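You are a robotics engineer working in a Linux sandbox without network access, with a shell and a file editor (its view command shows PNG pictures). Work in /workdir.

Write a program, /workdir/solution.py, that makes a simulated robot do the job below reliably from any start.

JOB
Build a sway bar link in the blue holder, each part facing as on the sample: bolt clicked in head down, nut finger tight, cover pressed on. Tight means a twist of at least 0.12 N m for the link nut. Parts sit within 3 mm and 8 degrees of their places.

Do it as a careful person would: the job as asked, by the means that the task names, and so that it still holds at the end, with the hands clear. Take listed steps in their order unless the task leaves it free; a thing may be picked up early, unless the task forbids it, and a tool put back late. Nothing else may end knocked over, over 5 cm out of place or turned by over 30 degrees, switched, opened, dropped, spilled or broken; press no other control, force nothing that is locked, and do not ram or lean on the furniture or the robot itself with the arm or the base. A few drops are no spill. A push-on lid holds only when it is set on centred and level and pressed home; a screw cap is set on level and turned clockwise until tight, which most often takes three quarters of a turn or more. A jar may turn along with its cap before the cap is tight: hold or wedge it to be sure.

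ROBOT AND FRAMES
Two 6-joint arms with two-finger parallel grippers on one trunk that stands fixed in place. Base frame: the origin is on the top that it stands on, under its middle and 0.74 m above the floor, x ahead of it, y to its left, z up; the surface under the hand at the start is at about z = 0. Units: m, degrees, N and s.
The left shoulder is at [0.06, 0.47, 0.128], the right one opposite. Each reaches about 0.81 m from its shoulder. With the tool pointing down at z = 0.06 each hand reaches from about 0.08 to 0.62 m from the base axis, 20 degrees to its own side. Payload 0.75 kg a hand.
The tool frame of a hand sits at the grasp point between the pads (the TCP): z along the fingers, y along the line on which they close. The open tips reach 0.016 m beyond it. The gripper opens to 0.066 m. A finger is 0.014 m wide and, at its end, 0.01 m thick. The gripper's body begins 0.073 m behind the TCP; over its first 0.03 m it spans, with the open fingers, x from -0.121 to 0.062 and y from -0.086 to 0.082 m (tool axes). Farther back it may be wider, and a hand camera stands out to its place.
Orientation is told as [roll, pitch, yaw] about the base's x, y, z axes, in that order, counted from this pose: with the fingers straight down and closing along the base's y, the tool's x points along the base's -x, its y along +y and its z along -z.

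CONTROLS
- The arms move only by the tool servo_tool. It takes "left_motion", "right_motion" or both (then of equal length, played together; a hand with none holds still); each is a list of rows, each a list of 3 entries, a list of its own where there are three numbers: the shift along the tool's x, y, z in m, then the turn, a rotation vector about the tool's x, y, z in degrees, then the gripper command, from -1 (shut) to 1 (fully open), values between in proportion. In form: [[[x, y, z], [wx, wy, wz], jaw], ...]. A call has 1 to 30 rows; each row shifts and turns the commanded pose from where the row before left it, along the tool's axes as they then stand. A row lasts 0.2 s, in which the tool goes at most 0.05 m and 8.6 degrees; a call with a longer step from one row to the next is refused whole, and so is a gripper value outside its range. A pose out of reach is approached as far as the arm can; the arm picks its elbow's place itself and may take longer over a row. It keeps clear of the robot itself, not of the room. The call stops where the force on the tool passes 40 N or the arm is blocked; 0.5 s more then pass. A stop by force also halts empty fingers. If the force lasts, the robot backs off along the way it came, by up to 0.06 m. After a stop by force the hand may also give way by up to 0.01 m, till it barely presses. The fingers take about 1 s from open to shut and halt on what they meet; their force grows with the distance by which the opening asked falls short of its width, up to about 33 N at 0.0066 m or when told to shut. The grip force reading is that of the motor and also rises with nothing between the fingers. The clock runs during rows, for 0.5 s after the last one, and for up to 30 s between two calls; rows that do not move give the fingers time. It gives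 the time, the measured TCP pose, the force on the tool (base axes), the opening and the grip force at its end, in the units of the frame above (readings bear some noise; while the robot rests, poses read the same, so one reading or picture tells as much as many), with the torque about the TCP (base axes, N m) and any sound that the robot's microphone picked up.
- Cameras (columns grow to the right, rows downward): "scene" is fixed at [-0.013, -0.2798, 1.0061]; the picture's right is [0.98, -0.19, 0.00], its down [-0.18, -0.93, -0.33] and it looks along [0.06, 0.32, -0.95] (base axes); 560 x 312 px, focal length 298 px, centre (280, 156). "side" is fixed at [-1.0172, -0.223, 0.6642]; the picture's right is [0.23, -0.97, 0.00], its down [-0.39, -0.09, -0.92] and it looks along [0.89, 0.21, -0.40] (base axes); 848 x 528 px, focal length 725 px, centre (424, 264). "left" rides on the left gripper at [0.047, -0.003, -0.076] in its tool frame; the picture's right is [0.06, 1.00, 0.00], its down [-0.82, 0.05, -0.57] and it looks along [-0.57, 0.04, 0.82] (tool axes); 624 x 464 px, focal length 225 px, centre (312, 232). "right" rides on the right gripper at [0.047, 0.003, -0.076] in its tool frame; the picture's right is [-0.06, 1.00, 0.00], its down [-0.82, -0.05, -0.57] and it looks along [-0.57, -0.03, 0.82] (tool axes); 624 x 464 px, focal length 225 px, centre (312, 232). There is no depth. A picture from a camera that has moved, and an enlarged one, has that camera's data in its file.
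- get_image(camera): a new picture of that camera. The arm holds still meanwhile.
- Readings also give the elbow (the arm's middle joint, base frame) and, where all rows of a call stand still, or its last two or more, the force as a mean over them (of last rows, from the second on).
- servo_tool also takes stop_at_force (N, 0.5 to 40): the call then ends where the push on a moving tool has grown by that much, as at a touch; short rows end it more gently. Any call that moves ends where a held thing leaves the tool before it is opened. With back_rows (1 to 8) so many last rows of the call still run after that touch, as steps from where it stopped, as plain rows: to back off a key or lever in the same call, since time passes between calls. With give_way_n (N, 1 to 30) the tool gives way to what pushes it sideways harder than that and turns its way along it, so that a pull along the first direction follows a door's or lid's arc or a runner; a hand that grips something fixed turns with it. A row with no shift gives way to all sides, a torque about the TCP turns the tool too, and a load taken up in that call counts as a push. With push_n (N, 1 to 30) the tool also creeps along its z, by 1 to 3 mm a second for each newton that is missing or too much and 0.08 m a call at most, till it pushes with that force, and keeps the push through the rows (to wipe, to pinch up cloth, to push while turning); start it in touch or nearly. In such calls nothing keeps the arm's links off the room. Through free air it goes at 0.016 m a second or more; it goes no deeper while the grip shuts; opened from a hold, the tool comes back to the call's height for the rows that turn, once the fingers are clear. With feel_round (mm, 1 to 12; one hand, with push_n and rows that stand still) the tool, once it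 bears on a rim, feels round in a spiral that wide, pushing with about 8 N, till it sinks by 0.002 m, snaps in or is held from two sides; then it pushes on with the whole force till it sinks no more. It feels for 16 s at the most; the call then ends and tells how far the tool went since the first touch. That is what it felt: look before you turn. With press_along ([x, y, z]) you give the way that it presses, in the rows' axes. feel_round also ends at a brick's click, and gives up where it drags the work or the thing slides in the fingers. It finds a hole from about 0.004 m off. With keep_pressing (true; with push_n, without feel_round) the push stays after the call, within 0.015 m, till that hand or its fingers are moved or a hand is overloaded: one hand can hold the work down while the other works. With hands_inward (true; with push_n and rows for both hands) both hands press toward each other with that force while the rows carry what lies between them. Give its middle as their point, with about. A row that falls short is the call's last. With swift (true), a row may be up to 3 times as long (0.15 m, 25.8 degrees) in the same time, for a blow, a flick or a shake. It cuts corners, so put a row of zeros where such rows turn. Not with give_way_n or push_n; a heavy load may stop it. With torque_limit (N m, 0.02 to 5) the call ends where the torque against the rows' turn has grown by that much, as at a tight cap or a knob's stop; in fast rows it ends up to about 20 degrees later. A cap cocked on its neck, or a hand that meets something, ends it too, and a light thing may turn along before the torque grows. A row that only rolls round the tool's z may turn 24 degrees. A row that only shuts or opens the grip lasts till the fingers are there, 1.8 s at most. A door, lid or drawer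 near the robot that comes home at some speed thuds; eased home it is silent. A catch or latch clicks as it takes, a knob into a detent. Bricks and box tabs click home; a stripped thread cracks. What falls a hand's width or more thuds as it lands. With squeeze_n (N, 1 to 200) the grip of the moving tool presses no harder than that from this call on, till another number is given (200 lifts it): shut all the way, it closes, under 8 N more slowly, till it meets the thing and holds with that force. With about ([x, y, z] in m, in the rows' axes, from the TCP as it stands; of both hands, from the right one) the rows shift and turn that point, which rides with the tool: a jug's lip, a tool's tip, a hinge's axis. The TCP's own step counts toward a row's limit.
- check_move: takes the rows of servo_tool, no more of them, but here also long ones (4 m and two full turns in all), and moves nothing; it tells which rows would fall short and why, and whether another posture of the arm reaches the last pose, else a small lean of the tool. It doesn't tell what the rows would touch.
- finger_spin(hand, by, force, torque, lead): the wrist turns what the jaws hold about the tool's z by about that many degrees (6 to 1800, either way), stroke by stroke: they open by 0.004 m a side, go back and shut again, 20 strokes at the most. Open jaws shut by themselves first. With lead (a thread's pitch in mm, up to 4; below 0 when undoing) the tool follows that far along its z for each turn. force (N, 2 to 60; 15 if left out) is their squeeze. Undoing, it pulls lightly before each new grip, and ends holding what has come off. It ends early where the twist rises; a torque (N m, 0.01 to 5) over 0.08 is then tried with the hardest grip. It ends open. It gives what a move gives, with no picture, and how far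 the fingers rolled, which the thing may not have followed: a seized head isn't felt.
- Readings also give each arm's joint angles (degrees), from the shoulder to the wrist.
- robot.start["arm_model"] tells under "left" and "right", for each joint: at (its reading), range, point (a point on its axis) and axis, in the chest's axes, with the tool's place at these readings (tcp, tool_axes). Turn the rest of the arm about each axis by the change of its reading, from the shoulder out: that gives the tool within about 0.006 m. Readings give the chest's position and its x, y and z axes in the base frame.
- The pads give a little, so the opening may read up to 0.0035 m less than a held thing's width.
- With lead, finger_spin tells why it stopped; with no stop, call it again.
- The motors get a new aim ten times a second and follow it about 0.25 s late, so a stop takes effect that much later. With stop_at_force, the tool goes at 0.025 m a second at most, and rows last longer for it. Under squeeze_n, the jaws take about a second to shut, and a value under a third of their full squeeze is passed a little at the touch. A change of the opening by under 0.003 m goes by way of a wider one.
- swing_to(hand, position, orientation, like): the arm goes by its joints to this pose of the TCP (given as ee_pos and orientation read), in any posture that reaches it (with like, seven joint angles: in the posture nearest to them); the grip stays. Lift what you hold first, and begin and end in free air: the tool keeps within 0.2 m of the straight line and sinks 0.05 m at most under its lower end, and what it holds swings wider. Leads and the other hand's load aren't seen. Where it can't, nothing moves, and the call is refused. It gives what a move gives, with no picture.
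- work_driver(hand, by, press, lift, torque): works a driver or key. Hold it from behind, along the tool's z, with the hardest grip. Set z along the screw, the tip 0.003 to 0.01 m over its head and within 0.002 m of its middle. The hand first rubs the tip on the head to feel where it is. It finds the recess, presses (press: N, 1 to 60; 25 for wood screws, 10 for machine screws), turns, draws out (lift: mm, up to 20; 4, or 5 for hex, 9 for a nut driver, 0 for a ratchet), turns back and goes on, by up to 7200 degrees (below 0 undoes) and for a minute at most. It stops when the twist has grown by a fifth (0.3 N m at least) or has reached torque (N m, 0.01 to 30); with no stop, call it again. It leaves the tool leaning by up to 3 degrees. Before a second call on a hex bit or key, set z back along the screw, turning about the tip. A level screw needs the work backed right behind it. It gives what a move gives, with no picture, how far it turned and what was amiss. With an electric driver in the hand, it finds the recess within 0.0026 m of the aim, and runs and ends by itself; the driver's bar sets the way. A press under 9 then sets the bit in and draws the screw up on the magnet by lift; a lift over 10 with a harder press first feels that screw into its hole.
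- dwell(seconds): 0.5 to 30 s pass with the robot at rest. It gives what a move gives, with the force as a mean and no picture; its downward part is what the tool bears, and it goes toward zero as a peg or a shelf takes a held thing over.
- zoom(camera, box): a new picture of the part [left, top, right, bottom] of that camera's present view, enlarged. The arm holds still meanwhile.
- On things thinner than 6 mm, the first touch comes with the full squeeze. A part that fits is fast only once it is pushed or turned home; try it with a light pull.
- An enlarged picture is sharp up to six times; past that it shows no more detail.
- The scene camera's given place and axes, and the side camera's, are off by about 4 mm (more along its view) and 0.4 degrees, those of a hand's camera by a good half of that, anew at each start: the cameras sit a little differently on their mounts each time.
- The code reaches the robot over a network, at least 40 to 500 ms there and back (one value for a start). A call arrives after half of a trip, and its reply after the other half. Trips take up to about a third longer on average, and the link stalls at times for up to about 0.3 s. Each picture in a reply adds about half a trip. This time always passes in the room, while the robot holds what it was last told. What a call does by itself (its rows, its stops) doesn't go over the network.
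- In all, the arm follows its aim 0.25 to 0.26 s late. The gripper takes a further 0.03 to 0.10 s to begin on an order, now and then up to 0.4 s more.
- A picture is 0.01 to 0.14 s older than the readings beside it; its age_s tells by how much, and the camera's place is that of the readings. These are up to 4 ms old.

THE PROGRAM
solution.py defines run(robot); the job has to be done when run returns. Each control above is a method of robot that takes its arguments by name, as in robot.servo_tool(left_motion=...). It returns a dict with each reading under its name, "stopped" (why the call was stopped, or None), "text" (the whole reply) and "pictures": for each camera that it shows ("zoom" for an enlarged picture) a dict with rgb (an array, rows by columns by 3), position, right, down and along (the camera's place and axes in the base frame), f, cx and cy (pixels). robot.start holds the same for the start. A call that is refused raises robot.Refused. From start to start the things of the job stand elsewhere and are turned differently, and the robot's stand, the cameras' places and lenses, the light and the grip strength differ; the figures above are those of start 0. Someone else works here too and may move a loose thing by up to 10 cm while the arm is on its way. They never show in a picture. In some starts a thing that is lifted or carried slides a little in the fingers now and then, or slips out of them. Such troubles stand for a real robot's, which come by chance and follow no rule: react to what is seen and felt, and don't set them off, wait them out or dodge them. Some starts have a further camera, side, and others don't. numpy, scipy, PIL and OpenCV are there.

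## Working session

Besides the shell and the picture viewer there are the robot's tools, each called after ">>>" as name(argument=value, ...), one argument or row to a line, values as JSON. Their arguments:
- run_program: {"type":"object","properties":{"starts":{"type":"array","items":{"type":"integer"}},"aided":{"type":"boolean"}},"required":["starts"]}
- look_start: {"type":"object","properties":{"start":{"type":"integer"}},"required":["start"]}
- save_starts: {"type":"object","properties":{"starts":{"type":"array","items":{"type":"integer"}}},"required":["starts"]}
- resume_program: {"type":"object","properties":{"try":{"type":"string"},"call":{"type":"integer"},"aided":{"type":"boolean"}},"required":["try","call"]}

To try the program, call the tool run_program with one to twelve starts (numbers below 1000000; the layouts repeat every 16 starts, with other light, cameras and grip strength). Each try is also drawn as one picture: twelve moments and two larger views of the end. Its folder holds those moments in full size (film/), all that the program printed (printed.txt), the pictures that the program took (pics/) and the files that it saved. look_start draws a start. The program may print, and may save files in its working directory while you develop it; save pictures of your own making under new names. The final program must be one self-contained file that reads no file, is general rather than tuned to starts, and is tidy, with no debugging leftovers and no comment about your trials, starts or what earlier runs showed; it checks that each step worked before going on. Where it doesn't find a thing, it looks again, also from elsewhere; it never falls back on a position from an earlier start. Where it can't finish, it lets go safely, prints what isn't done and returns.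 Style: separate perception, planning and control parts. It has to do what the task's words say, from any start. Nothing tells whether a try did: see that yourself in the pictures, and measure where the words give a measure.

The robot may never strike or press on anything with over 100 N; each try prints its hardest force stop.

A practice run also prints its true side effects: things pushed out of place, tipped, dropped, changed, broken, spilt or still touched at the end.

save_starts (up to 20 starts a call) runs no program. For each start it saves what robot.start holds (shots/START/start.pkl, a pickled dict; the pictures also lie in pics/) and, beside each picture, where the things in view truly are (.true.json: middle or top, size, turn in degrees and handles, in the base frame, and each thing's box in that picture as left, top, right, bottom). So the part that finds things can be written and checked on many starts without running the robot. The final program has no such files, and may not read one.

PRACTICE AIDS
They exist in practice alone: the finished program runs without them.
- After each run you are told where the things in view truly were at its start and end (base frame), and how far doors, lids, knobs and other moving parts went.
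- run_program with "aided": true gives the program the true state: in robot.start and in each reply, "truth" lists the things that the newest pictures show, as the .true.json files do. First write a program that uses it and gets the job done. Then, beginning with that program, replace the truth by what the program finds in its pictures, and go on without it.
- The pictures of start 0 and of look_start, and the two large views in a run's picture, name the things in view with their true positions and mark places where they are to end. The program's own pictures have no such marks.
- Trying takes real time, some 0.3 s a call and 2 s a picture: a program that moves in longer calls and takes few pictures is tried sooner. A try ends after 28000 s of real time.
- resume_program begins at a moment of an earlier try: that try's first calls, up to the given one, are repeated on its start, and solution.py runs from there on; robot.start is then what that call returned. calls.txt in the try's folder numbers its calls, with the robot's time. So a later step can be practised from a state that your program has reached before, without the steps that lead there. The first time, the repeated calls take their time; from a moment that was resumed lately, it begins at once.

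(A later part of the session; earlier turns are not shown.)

```bash
cd /workdir && sed -n 1121,1600p solution.py
```

```text
    rough = max(3.0, 1.5 * MM / view.pixel_size(poses[0].p))
    first = sorted(((refine(pose, pose, (rough, 0.6 * rough, 2)), pose) for pose in poses), key=lambda x: -x[0].score)
    fits = [refine(fit.pose, anchor, (0.6 * rough, 0.4 * rough + 1, 2, 1.5, 1.2)) for fit, anchor in first[:5]]
    return settled(view, kind, best_of(fits), hiders)


def settled(view, kind, fit, hiders=()):
    """A fit of the spacer, which shows few edges, tried again from slightly different poses; any other as it is."""
    if kind is not SPACER or fit.score < 0.15:
        return fit
    prior = spread((5 * MM, 5 * MM, 1.5 * MM), 4 * DEG, 20 * DEG, fit.pose.axis)
    return shaken(view, kind.shape, fit, prior, 2 * rod_shakes(view, fit.pose), hiders, fit.pose)


# ======================================================================
# Planning: free space, and routes through it
# ======================================================================

class Block:
    """A box, or with two half sizes (radius, half length) a cylinder, that is kept clear of by a berth."""

    def __init__(self, pose, half, berth=0.0, name=""):
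        self.pose, self.half, self.berth, self.name = pose, np.array(half, float), berth, name
        self.reach = norm(self.half) + berth

    def distance(self, points):
        q = np.abs((points - self.pose.p) @ self.pose.R)
        if len(self.half) == 2:
            q = np.stack([np.hypot(q[..., 0], q[..., 1]), q[..., 2]], -1)
        q = q - self.half
        return np.linalg.norm(np.maximum(q, 0), axis=-1) + np.minimum(q.max(-1), 0) - self.berth


class Cloud:
    """Balls (x, y, z, radius) that are kept clear of like a block."""

    def __init__(self, balls, berth, name):
        self.balls, self.berth, self.name = balls, berth, name
        self.pose = Pose(None, balls[:, :3].mean(0))
        self.reach = (np.linalg.norm(balls[:, :3] - self.pose.p, axis=1) + balls[:, 3]).max() + berth

    def distance(self, points):
        return (cdist(points, self.balls[:, :3]) - self.balls[:, 3]).min(1) - self.berth


def column(at, radius, low, high, berth=0.0, name=""):
    return Block(Pose(None, (at[0], at[1], (low + high) / 2)), (radius, (high - low) / 2), berth, name)


ROBOT_BLOCKS = [Block(Pose(rot_y(-20 * DEG), (-0.103, 0, 0.377)), (0.017, 0.3), 4 * MM, "pole"),
                column((0, 0), 0.05, 0, 0.05, 2 * MM, "pole foot"), column((0, 0), 0.042, 0, 0.085, 2 * MM, "pole mount"),
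                column((0, 0), 0.03, 0, 0.112, 2 * MM, "pole socket")]
for shoulder in SHOULDER.values():
    ROBOT_BLOCKS += [column(shoulder, 0.062, 0, 0.16, 4 * MM, "turret"),
                     column(shoulder, 0.105, 0, 0.02, 0, "arm foot"),
                     Block(Pose(None, (shoulder[0] - 0.13, shoulder[1], 0.035)), (0.07, 0.05, 0.035), 4 * MM, "arm box")]
OUTSKIRTS = [Block(Pose(None, (x, y, 0.13)), (0.1, 0.25, 0.14), name="outskirts")
             for x, y in ((0.56, -0.2), (0.56, 0.2), (0.51, -0.67), (-0.36, -0.2), (-0.36, 0.2))]
TABLE = Block(Pose(None, (0, 0, -0.5)), (2, 2, 0.5), name="table")


def finger_balls():
    """Balls (x, y, z, radius) that fill a shut gripper's finger on the +y side."""
    balls = []
    for h in (1, 3, 6, 10, 15, 21, 28, 36, 46, 58, 72):
        inner, outer = 0.07 * h, min(2.2 + 0.42 * h, 31)
        r = (outer - inner) / 2
        low, high = max(-3.2 - 0.4 * h, -29) + r, min(8 + 0.3 * h, 29) - r
        balls += [(x, inner + r, 16.7 - h, r) for x in np.linspace(low, high, 3)]
    return np.array(balls) * MM


FINGER_BALLS = finger_balls()
BODY_BALLS = np.array([(x, y, -86, 17) for x in (-8, 8) for y in range(-70, 71, 20)]
                      + [(x, y, z, r) for x, z, r in ((-96, -102, 25), (-78, -115, 24), (-45, -122, 19)) for y in (-8, 8)]
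                      + [(51, 0, -82, 13), (34, 0, -90, 12)] + [(0, 0, z, 30) for z in (-125, -160, -200)]) * MM
WRIST_BALLS = np.array([(0, y, z, 31) for y in (-15, 15) for z in (0, 22, 44)] + [(0, -24, 40, 27)]) * MM
FOREARM_BALLS = np.array([(0, 0, z, 38) for z in range(-250, -100, 35)] + [(0, 0, -300, 55)]
                         + [(0, y, z, 32) for y in (-9, 9) for z in (-90, -60, -30)]
                         + [(0, -28, -88, 37), (0, -28, -66, 37), (0, -20, -40, 32)]) * MM


def gripper_balls(width):
    finger = FINGER_BALLS + [0, width / 2, 0, 0]
    return np.vstack([finger, finger * [1, -1, 1, 1], BODY_BALLS])


def part_balls(kind, pose):
    """Balls that fill a part."""
    if kind is BOLT:
        balls = [(0, 0, z, 5) for z in range(-72, 80, 8)] + [(*heading(k)[:2] * 6, -78.8, 3.2) for k in np.arange(6) * 60 * DEG]
    else:
        radius, half = kind.radius / MM, kind.half / MM
        r = min(0.6 * radius, half)
        balls = [(*heading(a)[:2] * (radius - r), z, r) for a in np.arange(8) * 45 * DEG
                 for z in np.unique(np.linspace(r - half, half - r, int(half / r) + 1))]
    return placed(np.array(balls) * MM, pose)


def placed(balls, pose):
    return np.c_[pose(balls[:, :3]), balls[:, 3]]


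def arm_balls(side, q):
    """Balls that fill an arm from the middle of the upper arm to the wrist."""
    elbow, axes = elbow_at(side, q), rot_z(q[0]) @ rot_y(q[1] + q[2]) @ rot_z(q[3])
    forearm = Pose(axes, elbow + FOREARM * axes[:, 2])
    upper_arm = [(*(elbow + share * (SHOULDER[side] - elbow)), 0.04) for share in (0.15, 0.3, 0.45)]
    return np.vstack([upper_arm, placed(FOREARM_BALLS, forearm), placed(WRIST_BALLS, Pose(axes @ rot_y(q[4]), forearm.p))])


class Space:
    """The room that one arm has, with the balls that its hand and what it holds fill."""

    def __init__(self, side, blocks, balls):
        self.side, self.blocks, self.balls = side, blocks, balls

    def without_floors(self):
        return Space(self.side, [block for block in self.blocks if block.name not in FLOORS], self.balls)

    def gaps(self, tools, joints=None):
        """For each tool pose the least distance to a block."""
        balls = np.array([placed(self.balls, tool) for tool in tools])
        if joints is not None:
            balls = np.concatenate([balls, [arm_balls(self.side, q) for q in joints]], 1)
        centres, radii = balls[..., :3], balls[..., 3]
        least = np.full(len(tools), 0.05)
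        for block in self.blocks:
            near = np.linalg.norm(centres - block.pose.p, axis=-1) < block.reach + radii + 0.05
            if near.any():
                np.minimum.at(least, near.nonzero()[0], block.distance(centres[near]) - radii[near])
        return least

    def leeways(self, tools):
        """For each tool pose about how far the hand is from where the robot refuses poses to guard the arm's foot."""
        balls = np.array([placed(self.balls, tool) for tool in tools])
        distances = np.linalg.norm(balls[..., :3] - flat(SHOULDER[self.side]) - 0.06 * UP, axis=-1)
        return (distances - balls[..., 3]).min(1) - 0.11

    def gap(self, tools):
        """The least distance along some tool poses; below zero where the arm cannot take one of them."""
        joints = [self.reach(tool) for tool in tools]
        return -1.0 if any(q is None for q in joints) else float(self.gaps(tools, joints).min())

    def reach(self, tool):
        q = joints_for(self.side, tool)
        usable = q is not None and (q > SAFE_LOW).all() and (q < SAFE_HIGH).all() and wrist_radius(q) > 0.05
        return q if usable else None

    def margins(self, joints):
        tools = [tool_at(self.side, q) for q in joints]
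        return np.c_[self.gaps(tools, joints), self.leeways(tools)]

    def route(self, start, goal, berth=20 * MM):
        """Joint waypoints from start to goal that keep the berth, but for as near as the two ends lie."""
        ends = np.array([start, goal])
        end_margins = self.margins(ends)

        def wanted(joints):
            away = np.array([stride(joints, end) for end in ends])
            return np.minimum((berth, 25 * MM), (end_margins[:, None] - 1.5 * MM + 0.1 * away[..., None]).min(0))

        def free(a, b):
            joints = np.linspace(a, b, int(stride(a, b) / (8 * MM)) + 2)
            return all((self.margins(part) >= wanted(part)).all() for part in (joints[::5], joints))

        if free(start, goal):
            return [start, goal]
        path = self.grow_trees(start, goal, free)
        return path and shortened(path, free)

    def grow_trees(self, start, goal, free):
        chance = np.random.default_rng(0)
        trees = [[[start]], [[goal]]]
        for turn in range(500):
            mine, other = trees[turn % 2], trees[1 - turn % 2]
            aim = self.sample(chance, start, goal, min(1.0, 0.3 + turn / 80))
            if aim is None:
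                continue
            branch = min(mine, key=lambda path: stride(path[-1], aim))
            share = min(1.0, chance.choice([0.04, 0.1, 0.3]) / max(stride(branch[-1], aim), 1e-9))
            aim = branch[-1] + share * (aim - branch[-1])
            if free(branch[-1], aim):
                mine.append(branch + [aim])
                for far in sorted(other, key=lambda path: stride(path[-1], aim))[:2]:
                    if free(aim, far[-1]):
                        path = mine[-1] + far[::-1]
                        return path[::-1] if turn % 2 else path
        return None

    def sample(self, chance, start, goal, width):
        """A posture with the tool over the work area, somewhere about the way from start to goal."""
        tool = tool_at(self.side, start + chance.uniform(-0.1, 1.1) * (goal - start))
        point = np.clip(tool.p + width * chance.normal(size=3) * [0.12, 0.12, 0.05] + 0.05 * UP,
                        (-0.15, -0.45, 0.06), (0.36, 0.45, 0.33))
        upright = turn_onto(tool.axis, unit(tool.axis - chance.uniform(0, 2) * UP)) @ tool.R
        return self.reach(Pose(rot_z(width * chance.normal() * 60 * DEG) @ upright, point))


SAFE_LOW = np.maximum(JOINT_LOW + 7 * DEG, np.array([-180, -180, 24, -100, 15, -180]) * DEG)
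SAFE_HIGH = JOINT_HIGH - np.array([7, 5, 5, 75, 5, 7]) * DEG
LEVERS = np.array([0.45, 0.45, 0.35, 0.2, 0.2, 0.12])


def stride(a, b):
    """About how far (m) the hand's parts move between two postures."""
    return np.linalg.norm((a - b) * LEVERS, axis=-1)


def shortened(path, free):
    for _ in range(2):
        dense = [path[0]] + [a + share * (b - a) for a, b in zip(path, path[1:]) for share in (0.33, 0.67, 1)]
        path, k = [dense[0]], 0
        while k < len(dense) - 1:
            k = next((j for j in range(len(dense) - 1, k + 1, -1) if free(dense[k], dense[j])), k + 1)
            path.append(dense[k])
        path.reverse()
    return path


# ======================================================================
# Perception: what is known of the things on the table
# ======================================================================

FLOORS = {"table", *FIXTURES}


class Part:
    def __init__(self, kind, pose, doubt, peg=None):
        self.kind, self.pose, self.doubt, self.peg = kind, pose, doubt, peg
        self.examined, self.unseen = peg is not None, False

    @property
    def balls(self):
        return part_balls(self.kind, self.pose)

    def blocks(self):
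        if self.kind is BOLT:
            return [Block(self.pose, (5 * MM, BOLT.half), self.doubt, "bolt"),
                    Block(self.pose * Pose(None, (0, 0, 3.2 * MM - BOLT.half)), (9.3 * MM, 3.2 * MM), self.doubt, "head")]
        return [Block(self.pose, (self.kind.radius, self.kind.half), self.doubt, self.kind.name)]


class Scene:
    """The fixtures, the parts that wait, the parts that are mounted, and whatever else is in the way."""

    def __init__(self, calibration):
        self.calibration = calibration
        self.fixtures, self.emptied = set(), set()
        self.sample, self.clutter = None, []
        self.table = np.zeros(PLAN.shape[:2], bool)
        self.parts, self.stack, self.mirages = [], [], []

    def fixture(self, name):
        return self.calibration.landmark(name)

    def stocked(self, name):
        """The shape of a fixture with the rings that are still on its pegs."""
        rings = [Placed(kind.shape, place) for k, (kind, place) in enumerate(PEGGED[name])
                 if kind is not BOLT and (name, k) not in self.emptied]
        return Shape(FIXTURES[name].solids + rings, FIXTURES[name].pockets)

    def waiting(self, kind):
        return [part for part in self.parts if part.kind is kind]

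    def surplus(self, kind):
        """How many more parts of a kind are believed in than there are."""
        return len(self.waiting(kind)) + sum(part.kind is kind and not part.unseen for part in self.stack) - kind.count

    def lacks(self, kind):
        return self.surplus(kind) < 0

    def missing(self):
        return [kind for kind in KINDS if self.lacks(kind)]

    def is_doubtful(self, part):
        return not part.examined and self.surplus(part.kind) > 0

    def floor(self, point):
        """The height of the table or plate under a point."""
        for name in self.fixtures:
            if (np.abs(self.fixture(name).inv(point)[:2]) < FIXTURES[name].high[:2]).all():
                return 8 * MM if name == "holder" else 9 * MM
        return 0.0

    def on_table(self, point, margin=0.0):
        cell = np.round((point[:2] - PLAN[0, 0]) / CELL).astype(int)
        low, high = cell - int(margin / CELL), cell + int(margin / CELL) + 1
        return (low >= 0).all() and (high <= self.table.shape).all() and self.table[low[0]:high[0], low[1]:high[1]].all()

    def fixed_blocks(self):
        blocks = ROBOT_BLOCKS + OUTSKIRTS + [Block(pose, half, 2 * MM, "clutter") for pose, half in self.clutter]
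        if self.sample is not None:
            blocks += [Block(self.sample, (0.039, 0.039, 0.02), 3 * MM, "sample"),
                       column(self.sample.p, 0.018, 0, 0.19, 6 * MM, "sample")]
        for name in self.fixtures:
            pose, half = self.fixture(name), FIXTURES[name].high[:2]
            blocks.append(Block(pose, np.r_[half, self.floor(pose.p)], 0, name))
            blocks += [column(pose(np.array([x, y, 0]) * MM), r * MM, 0, top * MM, 0, "peg") for x, y, r, top in STUDS[name]]
        return blocks

    def blocks(self, but=()):
        return [TABLE] + self.fixed_blocks() + [b for part in self.parts + self.stack if part not in but for b in part.blocks()]

    def screens(self, part):
        """The tall blocks near a part that may hide it."""
        return [block for block in self.blocks([part]) if block.name not in (*FLOORS, "peg")
                and norm(flat(block.pose.p - part.pose.p)) < 0.15]

    def hiders(self, point, but=()):
        return [hidden_by(part.kind.shape, part.pose) for part in self.stack + self.parts
                if part not in but and norm(flat(part.pose.p - point)) < 0.12]

    def failed_looks(self, part):
        """The ways from which such a part was not found at this place."""
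        return [eye - place for kind, place, eye in self.mirages if kind is part.kind and norm(place - part.pose.p) < 0.015]

    def masks(self, view):
        """The view's colours, with the robot's own fixed parts blanked out."""
        view.blind |= silhouette(view, POLE, Pose())
        for shoulder in SHOULDER.values():
            view.blind |= silhouette(view, ARM_FOOT, Pose(None, flat(shoulder)))
        return colour_masks(view)

    def note_fixtures(self, view):
        masks = self.masks(view)
        fits = find_boards(view, masks) if not self.fixtures >= {"bolt board", "nut board"} else {}
        if "holder" not in self.fixtures:
            fits["holder"] = find_holder(view, masks)
        for name, fit in fits.items():
            if fit and fit.score > 0.33 and name not in self.fixtures:
                self.calibration.place_landmark(name, fit.pose)
                if self.calibration.learn(view, fit, name):
                    self.fixtures.add(name)

    def follow_boards(self, view):
        """Find the boards again if they have been moved."""
        masks = self.masks(view)
        for name in self.fixtures - {"holder"}:
            shape, pose = self.stocked(name), self.fixture(name)
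            score = fit_edges(view, shape, pose, spread(1.5 * MM, 0.3 * DEG), (2.5, 1.5, 1.2)).score
            if score < 0.4:
                slabs = [slab * Pose(rot_z(turn)) for slab in find_slabs(view, masks) for turn in (0, np.pi)]
                fits = [fit_flat(view, shape, slab) for slab in slabs if norm(slab.p - pose.p) < 0.13]
                fit = best_of(fits) if fits else Fit(view, pose)
                if fit.score > max(0.45, score + 0.15):
                    self.calibration.place_landmark(name, fit.pose)
                    self.calibration.learn(view, fit, name)

    def note_surroundings(self, view):
        masks = self.masks(view)
        seen = cv2.findNonZero((self.table | find_table(view, masks)).astype(np.uint8))
        if seen is not None:
            self.table = cv2.fillConvexPoly(np.zeros(self.table.shape, np.uint8), cv2.convexHull(seen), 1) > 0
        sample = find_sample(view, masks, [self.fixture(name) for name in self.fixtures - {"holder"}])
        if sample is not None and (self.sample is None or view.source == "scene"):
            self.sample = sample
        for pose, half in find_clutter(view, masks, self.table):
            known = [box for box in self.clutter if norm(box[0].p - pose.p) < 0.03]
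            if self.floor(pose.p) == 0 and all(norm(half) > 0.9 * norm(box[1]) for box in known):
                self.clutter = [box for box in self.clutter if not any(box is k for k in known)] + [(pose, half)]

    def expect_pegged_parts(self):
        """Put the parts that are still on their pegs where their boards are now believed to be."""
        self.parts = [part for part in self.parts if part.peg is None]
        for name in self.fixtures:
            for k, (kind, place) in enumerate(PEGGED[name]):
                if (name, k) not in self.emptied:
                    self.parts.append(Part(kind, self.fixture(name) * place, 1.5 * MM, (name, k)))

    def note_layout(self, view):
        self.note_fixtures(view)
        self.note_surroundings(view)
        self.expect_pegged_parts()

    def unknown(self):
        """The names of the things that have not been found."""
        return ([name for name in FIXTURES if name not in self.fixtures] + ["sample"] * (self.sample is None)
                + [kind.name for kind in self.missing()])

    def forget(self, part):
        self.parts.remove(part)
        self.emptied.add(part.peg)

    def note_parts(self, view, kinds=KINDS, lenient=False):
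        """Bring the list of waiting parts up to date with a view; faint ones count only when being lenient."""
        masks = self.masks(view)
        background = masks["table"] | masks["wood"] | masks["blue"]
        taken = np.zeros_like(view.blind) if self.sample is None else silhouette(view, SAMPLE_BULK, self.sample)
        if "holder" in self.fixtures:
            taken |= silhouette(view, HOLDER_STUDS, self.fixture("holder"))
        for part in self.stack:
            taken |= silhouette(view, part.kind.shape, part.pose)
        taken = cv2.dilate(taken.astype(np.uint8), disc(3)) > 0
        for kind in kinds:
            plain = kind in (BUSHING, COVER, SPACER)
            for part in self.waiting(kind) if plain else []:
                outline = silhouette(view, kind.shape, part.pose)
                if outline.any() and view.shows(part.pose.p, 8) and background[outline].mean() > 0.8:
                    self.forget(part)
            if plain or self.lacks(kind):
                self.note_kind(view, masks[kind.colour] & ~taken, kind, lenient)

    def likely_poses(self, view, kind, pixel, way):
        pegs = [self.fixture(name) * place for name in self.fixtures for own, place in PEGGED[name] if own is kind]
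        pegs = [pose for pose in pegs if norm(view.at_height(pixel, pose.p[2]) - pose.p) < 5 * MM]
        return pegs + resting_poses(view, kind, pixel, self.floor, way)

    def study(self, view, part):
        """Fit a part in a close view, whichever way it lies."""
        kind, expected = part.kind, view.pixels(part.pose.p)
        hiders = self.hiders(part.pose.p, [part])
        found = blobs(view, colour_masks(view)[kind.colour], kind)
        pixel, way = min(found, key=lambda blob: norm(blob[0] - expected), default=(expected, None))
        poses = self.likely_poses(view, kind, pixel, way) + slide_to_edges(view, kind.shape, part.pose, 8 * MM, hiders)
        return best_fit(view, kind, poses, hiders, height=6 * MM)

    def guesses(self, view, mask, kind):
        """Rough poses for each spot of a view that may be a part, with a test of how well a fitted pose matches it."""
        def match(pose):
            return colour_match(view, mask, kind.shape, pose)
        for pixel, way in blobs(view, mask, kind):
            poses = self.likely_poses(view, kind, pixel, way)
            if max(map(match, poses[:2])) > 0.25:
                yield poses, match
        for pixel, contrast in dark_bores(view) if kind is SPACER else []:
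            top = view.at_height(pixel, 2 * kind.half + self.floor(view.at_height(pixel, 2 * kind.half + 4 * MM)))
            yield [Pose(None, top - kind.half * UP)], lambda pose, contrast=contrast: 0.4 + contrast

    def explains(self, view, kind, point):
        """Whether a known part lies on the line of sight to a point."""
        return any(norm(np.cross(part.pose.p - point, unit(point - view.pose.p))) < (5 if part.kind is kind else 10) * MM
                   for part in self.parts if part.kind is kind or not self.is_doubtful(part))

    def note_kind(self, view, mask, kind, lenient):
        solid, found = [block for block in self.fixed_blocks() if block.name not in FIXTURES], []
        for poses, match in self.guesses(view, mask, kind):
            if self.on_table(poses[0].p) and not self.explains(view, kind, poses[0].p):
                fit = best_fit(view, kind, poses, height=2 * MM)
                free = min(block.distance(fit.pose(np.outer([-0.7, 0, 0.7], kind.half * UP))).min() for block in solid) > 0
                merit, doubts = fit.score + match(fit.pose), len(self.failed_looks(Part(kind, fit.pose, 0.0)))
                extra = 0 if lenient else max(0.25 * min(doubts, 2), 0.3 * (kind in (BUSHING, COVER)))
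                if free and fit.score > 0.25 and match(fit.pose) > 0.4 and merit > 0.85 + extra:
                    found.append((merit - 0.4 * doubts, fit.pose))
        for _, pose in sorted(found, key=lambda x: -x[0])[:kind.count]:
            near = [part for part in self.parts if norm(part.pose.p - pose.p) < 0.8 * kind.width]
            if not any(part.kind is kind and norm(part.pose.p - pose.p) < 4 * MM for part in near):
                for part in near:
                    if part.kind is kind or self.lacks(kind) and self.is_doubtful(part):
                        self.forget(part)
                if kind is not SPACER or self.lacks(kind):
                    self.parts.append(Part(kind, pose, 3 * MM))


# ======================================================================
# Planning: the steps of the job
# ======================================================================

BOLT_TOP, NUT_HEIGHT, THREAD_PITCH = 0.186, 0.1773, 1.5 * MM


def bolt_end(point):
    return Pose(None, flat(point) + (BOLT_TOP - BOLT_END.high[2]) * UP)


class Step:
    """A part's place on the link: the way that its axis faces and the height (mm) of its middle. Its mouth, so far
    up from its middle, meets what it goes into or onto at the height of the entry."""

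    def __init__(self, kind, facing, height, entry=BOLT_TOP / MM, mouth=None):
        self.kind, self.facing, self.height, self.entry = kind, facing, height * MM, entry * MM
        self.mouth = -kind.half if mouth is None else mouth * MM

    def target(self, point):
        """The shape at the top of the link that the part is aimed at, and its pose over a point."""
        return (NUT.shape, Pose(None, flat(point) + NUT_HEIGHT * UP)) if self.kind is COVER else (BOLT_END, bolt_end(point))

    @property
    def headroom(self):
        """How far the mouth has to be over the entry for the whole part to be higher than the bolt's tip."""
```

```bash
cd /workdir && sed -n 1601,2060p solution.py
```

```text
        return 0.0 if self.kind is BOLT else BOLT_TOP - self.entry + self.mouth + self.kind.half

    def ups(self, pose):
        """The ends of a part at a pose that may point up on the link."""
        return [pose.axis, -pose.axis] if self.kind.two_ended else [self.facing * pose.axis]

    def up_in_hand(self, pose):
        return min(self.ups(pose), key=lambda up: up[2])

    def tilt(self, pose):
        return min(angle_between(up, UP) for up in self.ups(pose))

    def seat(self, holder):
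        return Pose(holder.R @ (FLIPPED if self.facing < 0 else rot_z(30 * DEG)), holder.p + self.height * UP)


STEPS = [Step(BOLT, 1, 104, entry=29),
         Step(WASHER, 1, 32.6), Step(BUSHING, 1, 41.2), Step(BUSHING, -1, 61.4), Step(WASHER, -1, 70, mouth=1.5),
         Step(SPACER, 1, 101),
         Step(WASHER, 1, 132), Step(BUSHING, 1, 140.7), Step(BUSHING, -1, 161), Step(WASHER, -1, 169.7, mouth=1.5),
         Step(NUT, 1, NUT_HEIGHT / MM), Step(COVER, 1, 181.7, entry=181.3)]


def first_step(kind):
    return next(step for step in STEPS if step.kind is kind)


# ======================================================================
# Planning: where the hands go
# ======================================================================

PARKED = {side: Pose(grip_axes(0), (0.27, SHOULDER[side][1], 0.28)) for side in SIDES}
YAWS = np.arange(-180, 180, 10) * DEG
PAD_X = 2 * MM
HOLDS = {WASHER: (0, 6), BUSHING: (0, 7), SPACER: (-8, 8), BOLT: (40, 8), NUT: (0, 2.5), COVER: (0, 4)}
LEANS = [np.array(group) * DEG for group in ((10,), (0, 20, -15, 30, -30), (40, -40, 50, -50, 60, -60))]
LOOKOUT_STANDS = [(0.03, 0), (0, 0), (0.06, 0), (0.03, 0.04), (0.03, -0.03), (0.1, 0), (0, 0.08), (0, 0.03, 25), (0, 0.03, 40)]
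TABLE_PITCHES = np.array([-35, 55]) * DEG


class Stuck(Exception):
    """A step of the job cannot be done as things stand."""


class Halted(Stuck):
    """A move was cut short."""


def other_side(side):
    return SIDES[side == "left"]


def waist_toward(side, point):
    way = point - SHOULDER[side]
    return float(np.arctan2(way[1], way[0]))


def strain(q):
    """How awkward a posture is: with the wrist wound up or straight, or the arm stretched."""
    return (q[5] / 2.2) ** 2 + q[3] ** 2 + 0.3 / q[4] + 0.5 / (q[2] - 21 * DEG) - 0.3


def nut_grasp(nut, yaw):
    """The pose, turned by about yaw, that has the fingers on two flats of the nut on the bolt."""
    return Pose(grip_axes(yaw + wrap(nut.yaw + 30 * DEG - yaw, 60 * DEG)), nut.p + (TIP_Z - 2 * MM) * UP)


def is_shallow(load, least):
    """Whether a load lies across the fingers with its axis less than so far back from their tips."""
    (x, _, z), (across, _, along) = load.pose.p, load.pose.axis
    return abs(across) > 0.7 and TIP_Z - z - (PAD_X - x) * along / across < least


def is_mountable(load):
    """Whether a load is held well across its axis; the nut on two flats and square to the wrist's axis, and the bolt
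    with its head in the camera's view."""
    if load.kind is NUT:
        return abs(load.pose.axis[2]) > np.cos(8 * DEG) and abs(wrap(load.pose.yaw - 30 * DEG, 60 * DEG)) < 15 * DEG
    if load.kind is BOLT and load.pose(-BOLT.half * UP)[0] > 65 * MM:
        return False
    return abs(load.pose.axis[1]) < 0.7 and not is_shallow(load, 0.5 * MM)


def search_spiral(sight_line):
    """Shifts at which to try for a hole; they reach farther along a level line of sight, as a camera judges depth poorly."""
    along = unit(flat(sight_line))
    axes = np.column_stack([-along * (1 + 2.5 * (along @ unit(sight_line)) ** 4), np.cross(UP, along), UP])
    return [axes @ (0.32 * MM * np.sqrt(k) * heading(2.4 * (k - 1))) for k in range(12)]


def lowest(balls):
    return float((balls[:, 2] - balls[:, 3]).min())


class Grasp:
    """How a hand takes a part: the fingertips reach by bite past a point that lies so far up the part's axis."""

    def __init__(self, side, part, up, R, clearance):
        self.side, self.part, self.up, self.R, self.clearance = side, part, up, R, clearance
        self.along, self.bite = (x * MM for x in HOLDS[part.kind])
        self.by_ends, self.cost = abs(up @ R[:, 1]) > 0.9, np.inf
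        self.width = 2 * part.kind.half if self.by_ends else part.kind.width
        self.hold = (self.bite + 2.5 * MM) * UP if self.by_ends else self.along * up

    @property
    def pinch(self):
        return np.array([0 if self.part.kind is NUT else PAD_X, 0, TIP_Z - self.bite])

    @property
    def tool(self):
        return Pose(self.R, self.part.pose.p + self.hold - self.R @ self.pinch)

    @property
    def load(self):
        return Part(self.part.kind, self.tool.inv * self.part.pose, 0.0)

    @property
    def opening(self):
        return self.width + 2 * self.clearance

    @property
    def hover(self):
        """How far back the hand waits, with its fingertips short of the part, before it closes in."""
        behind = self.bite + (self.part.kind.half - self.along) * abs(self.up @ self.R[:, 2])
        return max(45 * MM, behind + 15 * MM)

    def backed(self, distance):
        return self.tool.moved(-distance * self.R[:, 2])

    def clear_floor(self, floor):
        tips = self.tool([(x, y * self.opening / 2, TIP_Z) for x in (-3.5 * MM, 8 * MM) for y in (-1, 1)])
        self.bite -= max(0.0, floor + 1.8 * MM - tips[:, 2].min()) / max(-self.R[2, 2], 0.3)

    def rate(self, space):
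        """Whether the way in is free; if so, set a cost that grows as room gets scarce and the posture awkward."""
        way = [self.backed(d) for d in (0, 8 * MM, 20 * MM, self.hover)]
        if self.bite > 1.4 * MM and space.gap(way) > 0:
            room = min(space.without_floors().gap(way[::2]), 14 * MM) + 0.8 * self.clearance
            self.cost = (20 * MM - room) / (5 * MM) + strain(space.reach(self.tool)) + 6 * abs(self.R[2, 1])
            self.cost += max(0.0, 20 * MM - space.leeways(way).min()) / (6 * MM)
            self.cost += max(0.0, 3 * MM - self.bite) / MM
            if self.part.kind is SPACER:
                sight_line = self.tool(HAND_CAMERA[self.side]) - self.part.pose.p
                self.cost += 3 * max(0.0, 1 - angle_between(sight_line, self.up) / (16 * DEG))
        return self.cost < np.inf


class Offer:
    """How a hand presents its load for a step: upright, with the tool turned by about yaw and the mouth at a place."""

    def __init__(self, load, step, holder, yaw):
        self.load, self.step, self.seat, self.yaw = load, step, step.seat(holder), yaw
        self.place, self.cost = holder.p + step.entry * UP, np.inf

    @property
    def mouth(self):
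        return self.load.pose.p + self.step.mouth * self.step.up_in_hand(self.load.pose)

    def tool(self, height=0.0):
        R = grip_axes(self.yaw)
        R = turn_onto(R @ self.step.up_in_hand(self.load.pose), UP) @ R
        if self.step.kind is BOLT:
            R = rot_z(wrap(self.seat.yaw - Pose(R @ self.load.pose.R).yaw, 60 * DEG)) @ R
        return Pose(R, self.place + height * UP - R @ self.mouth)


class Planner:
    def __init__(self, scene, hands):
        self.scene, self.hands, self.failed_grasps = scene, hands, []

    def balls(self, width, load=None):
        return np.vstack([gripper_balls(width)] + ([load.balls] if load else []))

    def space(self, side, width=None, load=None, but=(), alone=True):
        """The room of an arm whose fingers are so far apart and hold the load; alone, as if the other were parked."""
        far = self.hands[other_side(side)]
        q = joints_for(far.side, PARKED[far.side]) if alone else far.true_joints
        arm = [Cloud(placed(self.balls(far.width, far.load), tool_at(far.side, q)), 5 * MM, "other hand"),
               Cloud(arm_balls(far.side, q), 10 * MM, "other arm")]
        width = self.hands[side].width if width is None else width
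        return Space(side, self.scene.blocks(but) + arm, self.balls(width, load))

    def route(self, hand, goal, berth):
        """Joint waypoints to a goal, and the share of the berth that there was room for on the way."""
        space = self.space(hand.side, max(hand.width, hand.opening), hand.load, alone=False)
        for share in (1, 0.5, 0.25) if space.gap([goal]) > -2 * MM else ():
            path = space.route(hand.true_joints, space.reach(goal), share * berth)
            if path:
                return path, share
        raise Stuck(f"the {hand.side} arm finds no free way")

    def blindness(self, side, tool, part):
        """How poorly a hand's camera would see a part: the share that is hidden, and more where looks have failed."""
        eye, points = tool(HAND_CAMERA[side]), part.balls[:, :3]
        rays = points[:, None] + np.linspace(0, 1, 40)[:, None] * (eye - points)[:, None]
        hidden = np.zeros(len(points), bool)
        for block in self.scene.screens(part):
            hidden |= (block.distance(rays) < -block.berth).any(1)
        failed = sum(angle_between(flat(way), flat(eye - part.pose.p)) < 35 * DEG for way in self.scene.failed_looks(part))
        return hidden.mean() + 0.5 * failed

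    def lookouts(self, side, point, turn, pitch, distance, berth):
        """Poses from which the hand's camera looks at a point, turned about so far from the arm's own way."""
        space, waist = self.space(side, FULL_WIDTH), waist_toward(side, point)

        def lookout(yaw, back, more, lean=0):
            R = rot_z(waist) @ rot_y(lean * DEG) @ grip_axes(yaw, pitch)
            return Pose(R, point - back * heading(waist) - R[:, 2] * (distance + more))

        for change in np.array([0, 15, -15, 30, -30, 50, -50, 70, -70, 100, -100]) * DEG:
            poses = (lookout(turn + change, *stand) for stand in LOOKOUT_STANDS)
            yield from islice((pose for pose in poses if space.gap([pose]) > berth and space.leeways([pose]) > 15 * MM), 1)

    def choose(self, step):
        """The waiting part that is best turned for a step."""
        def cost(part):
            tilt = step.tilt(part.pose)
            return tilt + 0.4 * len(self.scene.failed_looks(part)) + (0.3 * np.sign(tilt - 1) if part.peg else 0)
        return min(self.scene.waiting(step.kind), key=cost, default=None)

    def free_grasps(self, side, part, up, orientations, clearances, ledge=0.0):
        """The grasps of a part, with the tool in any of some orientations, that have a free way in; the best first.
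        The fingertips stay over the floor, or over a ledge that is so much higher."""
        floor, found = self.scene.floor(part.pose.p), []
        floor += np.clip(lowest(part.balls) - floor, -1 * MM, 2 * MM) + ledge
        for clearance in clearances:
            grasps = [Grasp(side, part, up, R, clearance) for R in orientations if R[2, 2] < -0.45 and abs(R[2, 1]) < 0.45]
            space = self.space(side, grasps[0].opening if grasps else 0, but=[part])
            space.blocks = [b for b in space.blocks if norm(b.pose.p - part.pose.p) < b.reach + 0.5]
            for grasp in grasps:
                grasp.clear_floor(floor)
                if grasp.rate(space):
                    grasp.cost += 3 * self.blindness(side, grasp.backed(grasp.hover), part)
                    found.append(grasp)
        return sorted(found, key=lambda grasp: grasp.cost)

    def grasps(self, side, part, up, leans, nut_turn=60):
        """The free ways to grasp a part across; up is the end of its axis that the tool comes from, but for the lean."""
        level, turns = rot_z(np.arctan2(up[1], up[0])) @ rot_y(angle_between(up, UP)), YAWS
        if part.kind is NUT:
            level, turns = turn_onto(part.pose.axis, up) @ part.pose.R, np.arange(-150, 181, nut_turn) * DEG
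        orientations = [level @ grip_axes(turn, lean) for lean in leans for turn in turns]
        return self.free_grasps(side, part, up, orientations, (7 * MM, 4 * MM))

    def end_grasps(self, side, part, up):
        """The free ways to grasp the lying spacer by its two ends, which serve only to move it."""
        if part.kind is not SPACER or abs(up[2]) > 0.3:
            return []
        orientations = [grip_axes(np.arctan2(up[1], up[0]) + 90 * DEG, lean) for lean in np.arange(-50, 51, 10) * DEG]
        clearances = (5 * MM, 3 * MM, 2 * MM)
        return [grasp for ledge in (0, 8.5 * MM) for grasp in self.free_grasps(side, part, up, orientations, clearances, ledge)]

    def is_allowed(self, grasp):
        """Whether a grasp has not failed before and, with some room to spare, keeps clear of the arm's own foot."""
        tool, inward = grasp.tool, flat(SHOULDER[grasp.side] - grasp.tool.p)
        if any(norm(tool.p - bad.p) < 10 * MM and norm(tool.minus(bad)[3:]) < 15 * DEG for bad in self.failed_grasps):
            return False
        return norm(inward) > 0.27 or self.hands[grasp.side].may_reach(
            [grasp.backed(distance).moved(5 * MM * unit(inward)) for distance in (grasp.hover, grasp.hover / 2, -2 * MM)])

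    def offer(self, side, load, step):
        """The easiest way for an arm to present a load, if there is one."""
        if not is_mountable(load):
            return None
        space = self.space(side, load.kind.width + 10 * MM)
        offers = [Offer(load, step, self.scene.fixture("holder"), yaw) for yaw in YAWS]
        for offer in offers:
            gap = space.gap([offer.tool(height) for height in (-8 * MM, 0, 10 * MM)])
            if gap > 0:
                offer.cost = strain(space.reach(offer.tool(5 * MM))) + max(0.0, 1 - gap / 0.02)
        best = min(offers, key=lambda offer: offer.cost)
        return best if best.cost < np.inf else None

    def direct_grasp(self, part, step):
        """The best grasp with which a part can be mounted without being set down again."""
        rated = []
        for leans in [(0,)] if part.kind is NUT else LEANS:
            for side, up, lean in product(SIDES, step.ups(part.pose), leans):
                for grasp in islice(filter(self.is_allowed, self.grasps(side, part, up, [lean])), 1):
                    offer = not is_shallow(grasp.load, 3 * MM) and self.offer(side, grasp.load, step)
                    if offer:
                        rated.append((grasp.cost + offer.cost + abs(lean - 10 * DEG) + self.idle(side), grasp))
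            if rated and min(cost for cost, _ in rated) < 4:
                break
        return min(rated, key=lambda pair: pair[0])[1] if rated else None

    def idle(self, side):
        return 0.3 * self.hands[side].parked

    def turning_grasp(self, part, step):
        """The best grasp for setting a part down again, turned as far as can be toward the step's facing; the spacer,
        which may as well lie as stand, only has to be held safely."""
        def cost(grasp):
            if part.kind is SPACER:
                return grasp.cost + 2 * grasp.by_ends + max(0.0, (8 if grasp.by_ends else 5) * MM - grasp.bite) / (0.5 * MM)
            up = step.up_in_hand(grasp.load.pose)
            left = min(angle_between(grip_axes(0, pitch) @ up, UP) for pitch in np.linspace(*TABLE_PITCHES, 19))
            return grasp.cost + left / (4 * DEG)
        leans = np.array([0, 15, -15, 25, -25, 35, -35, 45, -45, 55, -55, 75, -75, 90, -90]) * DEG
        grasps = [grasp for side in SIDES for up in (part.pose.axis, -part.pose.axis) if up[2] > -0.5
                  for grasp in self.grasps(side, part, up, leans, nut_turn=30) + self.end_grasps(side, part, up)]
        return next(filter(self.is_allowed, sorted(grasps, key=cost)), None)

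    def lift(self, hand, part):
        """Where a hand takes a part that it has just gripped: straight up, or also out from under the link's rings."""
        space, start = self.space(hand.side, load=hand.load, but=[part]).without_floors(), hand.pose
        outward = unit(flat(part.pose.p - self.scene.fixture("holder").p)) * (part.peg is None)
        goals = [start.moved((35 * MM + part.kind.half / 4) * UP + out * MM * outward) for out in (0, 12, 25)]
        return max(goals, key=lambda goal: min(space.gap([start.toward(goal, share) for share in (0.25, 0.5, 1)]), 5 * MM))

    def in_the_way(self):
        """The loose parts that will be hard to get at once the link stands next to them."""
        def distance(part):
            ends = part.pose(np.outer([-0.6, 0.6], part.kind.half * UP))
            return np.linalg.norm((ends - self.scene.fixture("holder").p)[:, :2], axis=1).min()
        return [part for part in self.scene.parts if part.peg is None and distance(part) < 0.06]

    def free_spots(self):
        """Places on the table with much room around them, the roomiest first."""
        spots = np.array([(x, y, 0.02) for x in np.arange(-0.04, 0.33, 0.02) for y in np.arange(-0.34, 0.35, 0.02)])
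        spots = spots[cdist(spots, list(SHOULDER.values())).min(1) > 0.27]
        room = np.min([block.distance(spots) for block in self.scene.blocks()[1:]], axis=0)
        chosen = []
        for k in np.argsort(-np.minimum(room, 0.09) + 0.03 * np.linalg.norm(spots - (0.18, 0, 0), axis=1)):
            if room[k] > 0.035 and self.scene.on_table(spots[k], 0.06) and all(norm(spots[k] - s) > 0.05 for s in chosen):
                chosen.append(spots[k])
        return [flat(spot) for spot in chosen]

    def settings(self, hand, step):
        """Tool poses that set the load down on a free spot, those that leave it best turned for the step first."""
        load, space = hand.load, self.space(hand.side, min(hand.width + 12 * MM, FULL_WIDTH))
        up, spots = step.up_in_hand(load.pose), self.free_spots()

        def cost(pitch):
            tilt = angle_between(grip_axes(0, pitch) @ up, UP)
            return (min(tilt, abs(tilt - 90 * DEG) + 4 * DEG) if load.kind is SPACER else tilt) + abs(pitch) / 50

        for pitch in sorted(np.arange(-50, 81, 5) * DEG, key=cost):
            tilted = Pose(grip_axes(0, pitch))
            rest = 1 * MM - lowest(placed(load.balls, tilted))
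            height = max(rest, 3 * MM - lowest(placed(space.balls, tilted)))
            for spot in spots if height - rest < (30 if load.kind is WASHER else 4) * MM else []:
                tools = [Pose(R, spot + height * UP - flat(R @ load.pose.p)) for R in (grip_axes(a, pitch) for a in YAWS[::2])]
                tools = [tool for tool in tools if space.gap([tool]) > 2 * MM
                         and space.without_floors().gap([tool.moved(rise * UP) for rise in (0, 0.02, 0.045)]) > 10 * MM]
                yield from sorted(tools, key=lambda tool: strain(space.reach(tool)))[:6:2]

    def setting(self, hand, step):
        """A pose for setting the load down, if possible one from which it can be mounted with the next grasp."""
        tools = list(islice(self.settings(hand, step), 8))
        for tool in tools:
            if self.direct_grasp(Part(hand.load.kind, tool * hand.load.pose, 0.0), step):
                return tool
        if not tools:
            raise Stuck(f"there is no room to set the {hand.load.kind.name} down")
        return tools[0]

    def tip_lookout(self, hand, offer, lens):
        """A pose close to an offer's from which the camera sees the bolt's tip past the load."""
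        space, wrist = self.space(hand.side, load=hand.load), Pose(None, (0, 0, -HAND_LENGTH))
        shape, end = offer.step.target(offer.place)
        hiders, rated = [hidden_by(hand.load.kind.shape, hand.pose * hand.load.pose)], []
        clear = offer.step.headroom
        for height, swing in product(np.array([7, 14, 24, 36]) * MM, np.array([0, 3, 5, 7, 9, 12, -5]) * DEG):
            tool = offer.tool(clear + height) * wrist * Pose(rot_y(-swing)) * wrist.inv
            if space.gap([tool.toward(offer.tool(clear + 7 * MM), share) for share in (0, 0.3, 0.6)]) > 4 * MM:
                pose = hand.pose * tool.inv * end
                seen = len(visible_edges(lens, shape, pose, hiders)[0])
                whole = len(shape.edges(pose.inv(lens.pose.p), shape.size / 25)[0])
                rated.append((min(seen / whole, 0.95) - norm(tool.p - offer.tool().p) / 0.1, tool))
        if not rated:
            raise Stuck("the hand's camera cannot be brought to see the bolt's tip")
        return max(rated, key=lambda pair: pair[0])[1]

    def over_link(self, height):
        """The nearer arm, and its pose with the wrist not rolled and the fingertips on the link's axis at a height."""
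        point = self.scene.fixture("holder").p + (height + TIP_Z) * UP
        side = min(SIDES, key=lambda side: norm(point - SHOULDER[side]))
        return side, Pose(grip_axes(waist_toward(side, point)), point)

    def way_out(self, hand):
        """How far a hand has to go straight up to be clear of everything."""
        space, heights = self.space(hand.side, load=hand.load), np.arange(0, 0.14, 0.005)
        gaps = [min(space.gap([hand.pose.moved(height * UP)]), 12 * MM) for height in heights]
        return heights[np.argmax(gaps)]

    def deepest(self, hand, offer):
        """How far below the entry the hand can follow its load down the bolt."""
        space = self.space(hand.side, hand.width)
        wide = self.space(hand.side, hand.width + 12 * MM)
        full = offer.step.entry - offer.step.height - offer.step.mouth - 5 * MM
        depth = min(8 * MM, full)
        while depth < full and min(s.gap([offer.tool(-depth - 7 * MM)]) for s in (space, wide)) > 1 * MM:
            depth += 3 * MM
        return depth


# ======================================================================
# Control: one arm
# ======================================================================

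SHOULDER_ONLY = np.eye(6)[1]


class Link:
    """Passes calls on to the robot, and keeps what its microphone picks up."""

    def __init__(self, robot):
        self.robot, self.start, self.sounds = robot, robot.start, []

    def __call__(self, control, **arguments):
        try:
            reply = getattr(self.robot, control)(**arguments)
        except self.robot.Refused as refusal:
            raise Stuck(f"{control} was refused: {refusal}") from None
        for line in reply["text"].splitlines():
            if line.startswith("heard:"):
                self.sounds += re.findall(r"[a-z]+", line[6:])
        return reply

    def latched(self, since=0):
        """Whether the last catch that was heard, from a count of sounds on, snapped in rather than popped out."""
        return [sound for sound in self.sounds[since:] if sound in ("snap", "pop")][-1:] == ["snap"]


class Hand:
    """Moves one arm by true poses, allowing for the lag that weight and friction leave in its joints."""

    def __init__(self, link, side, calibration):
        self.link, self.side, self.calibration = link, side, calibration
        self.jaw, self.load, self.drift, self.adrift = 1.0, None, np.zeros(6), False
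        self.read(link.start)
        self.aim = self.q + self.lag(self.q, 0)

    def read(self, reply):
        self.q = self.calibration.joints(reply, self.side)
        self.width = float(reply[self.side + "_width"])
        self.posture = [float(angle) for angle in reply[self.side + "_joint angles"]]
        return reply

    @property
    def pose(self):
        return self.calibration.tool(self.side, self.q)

    @property
    def true_joints(self):
        return self.q + self.calibration.slip(self.side)

    @property
    def parked(self):
        return norm(self.pose.p - PARKED[self.side].p) < 0.05

    @property
    def holds(self):
        return self.load is not None and self.width > self.load.kind.width - 5 * MM

    @property
    def opening(self):
        return (self.jaw + 1) / 2 * FULL_WIDTH
```

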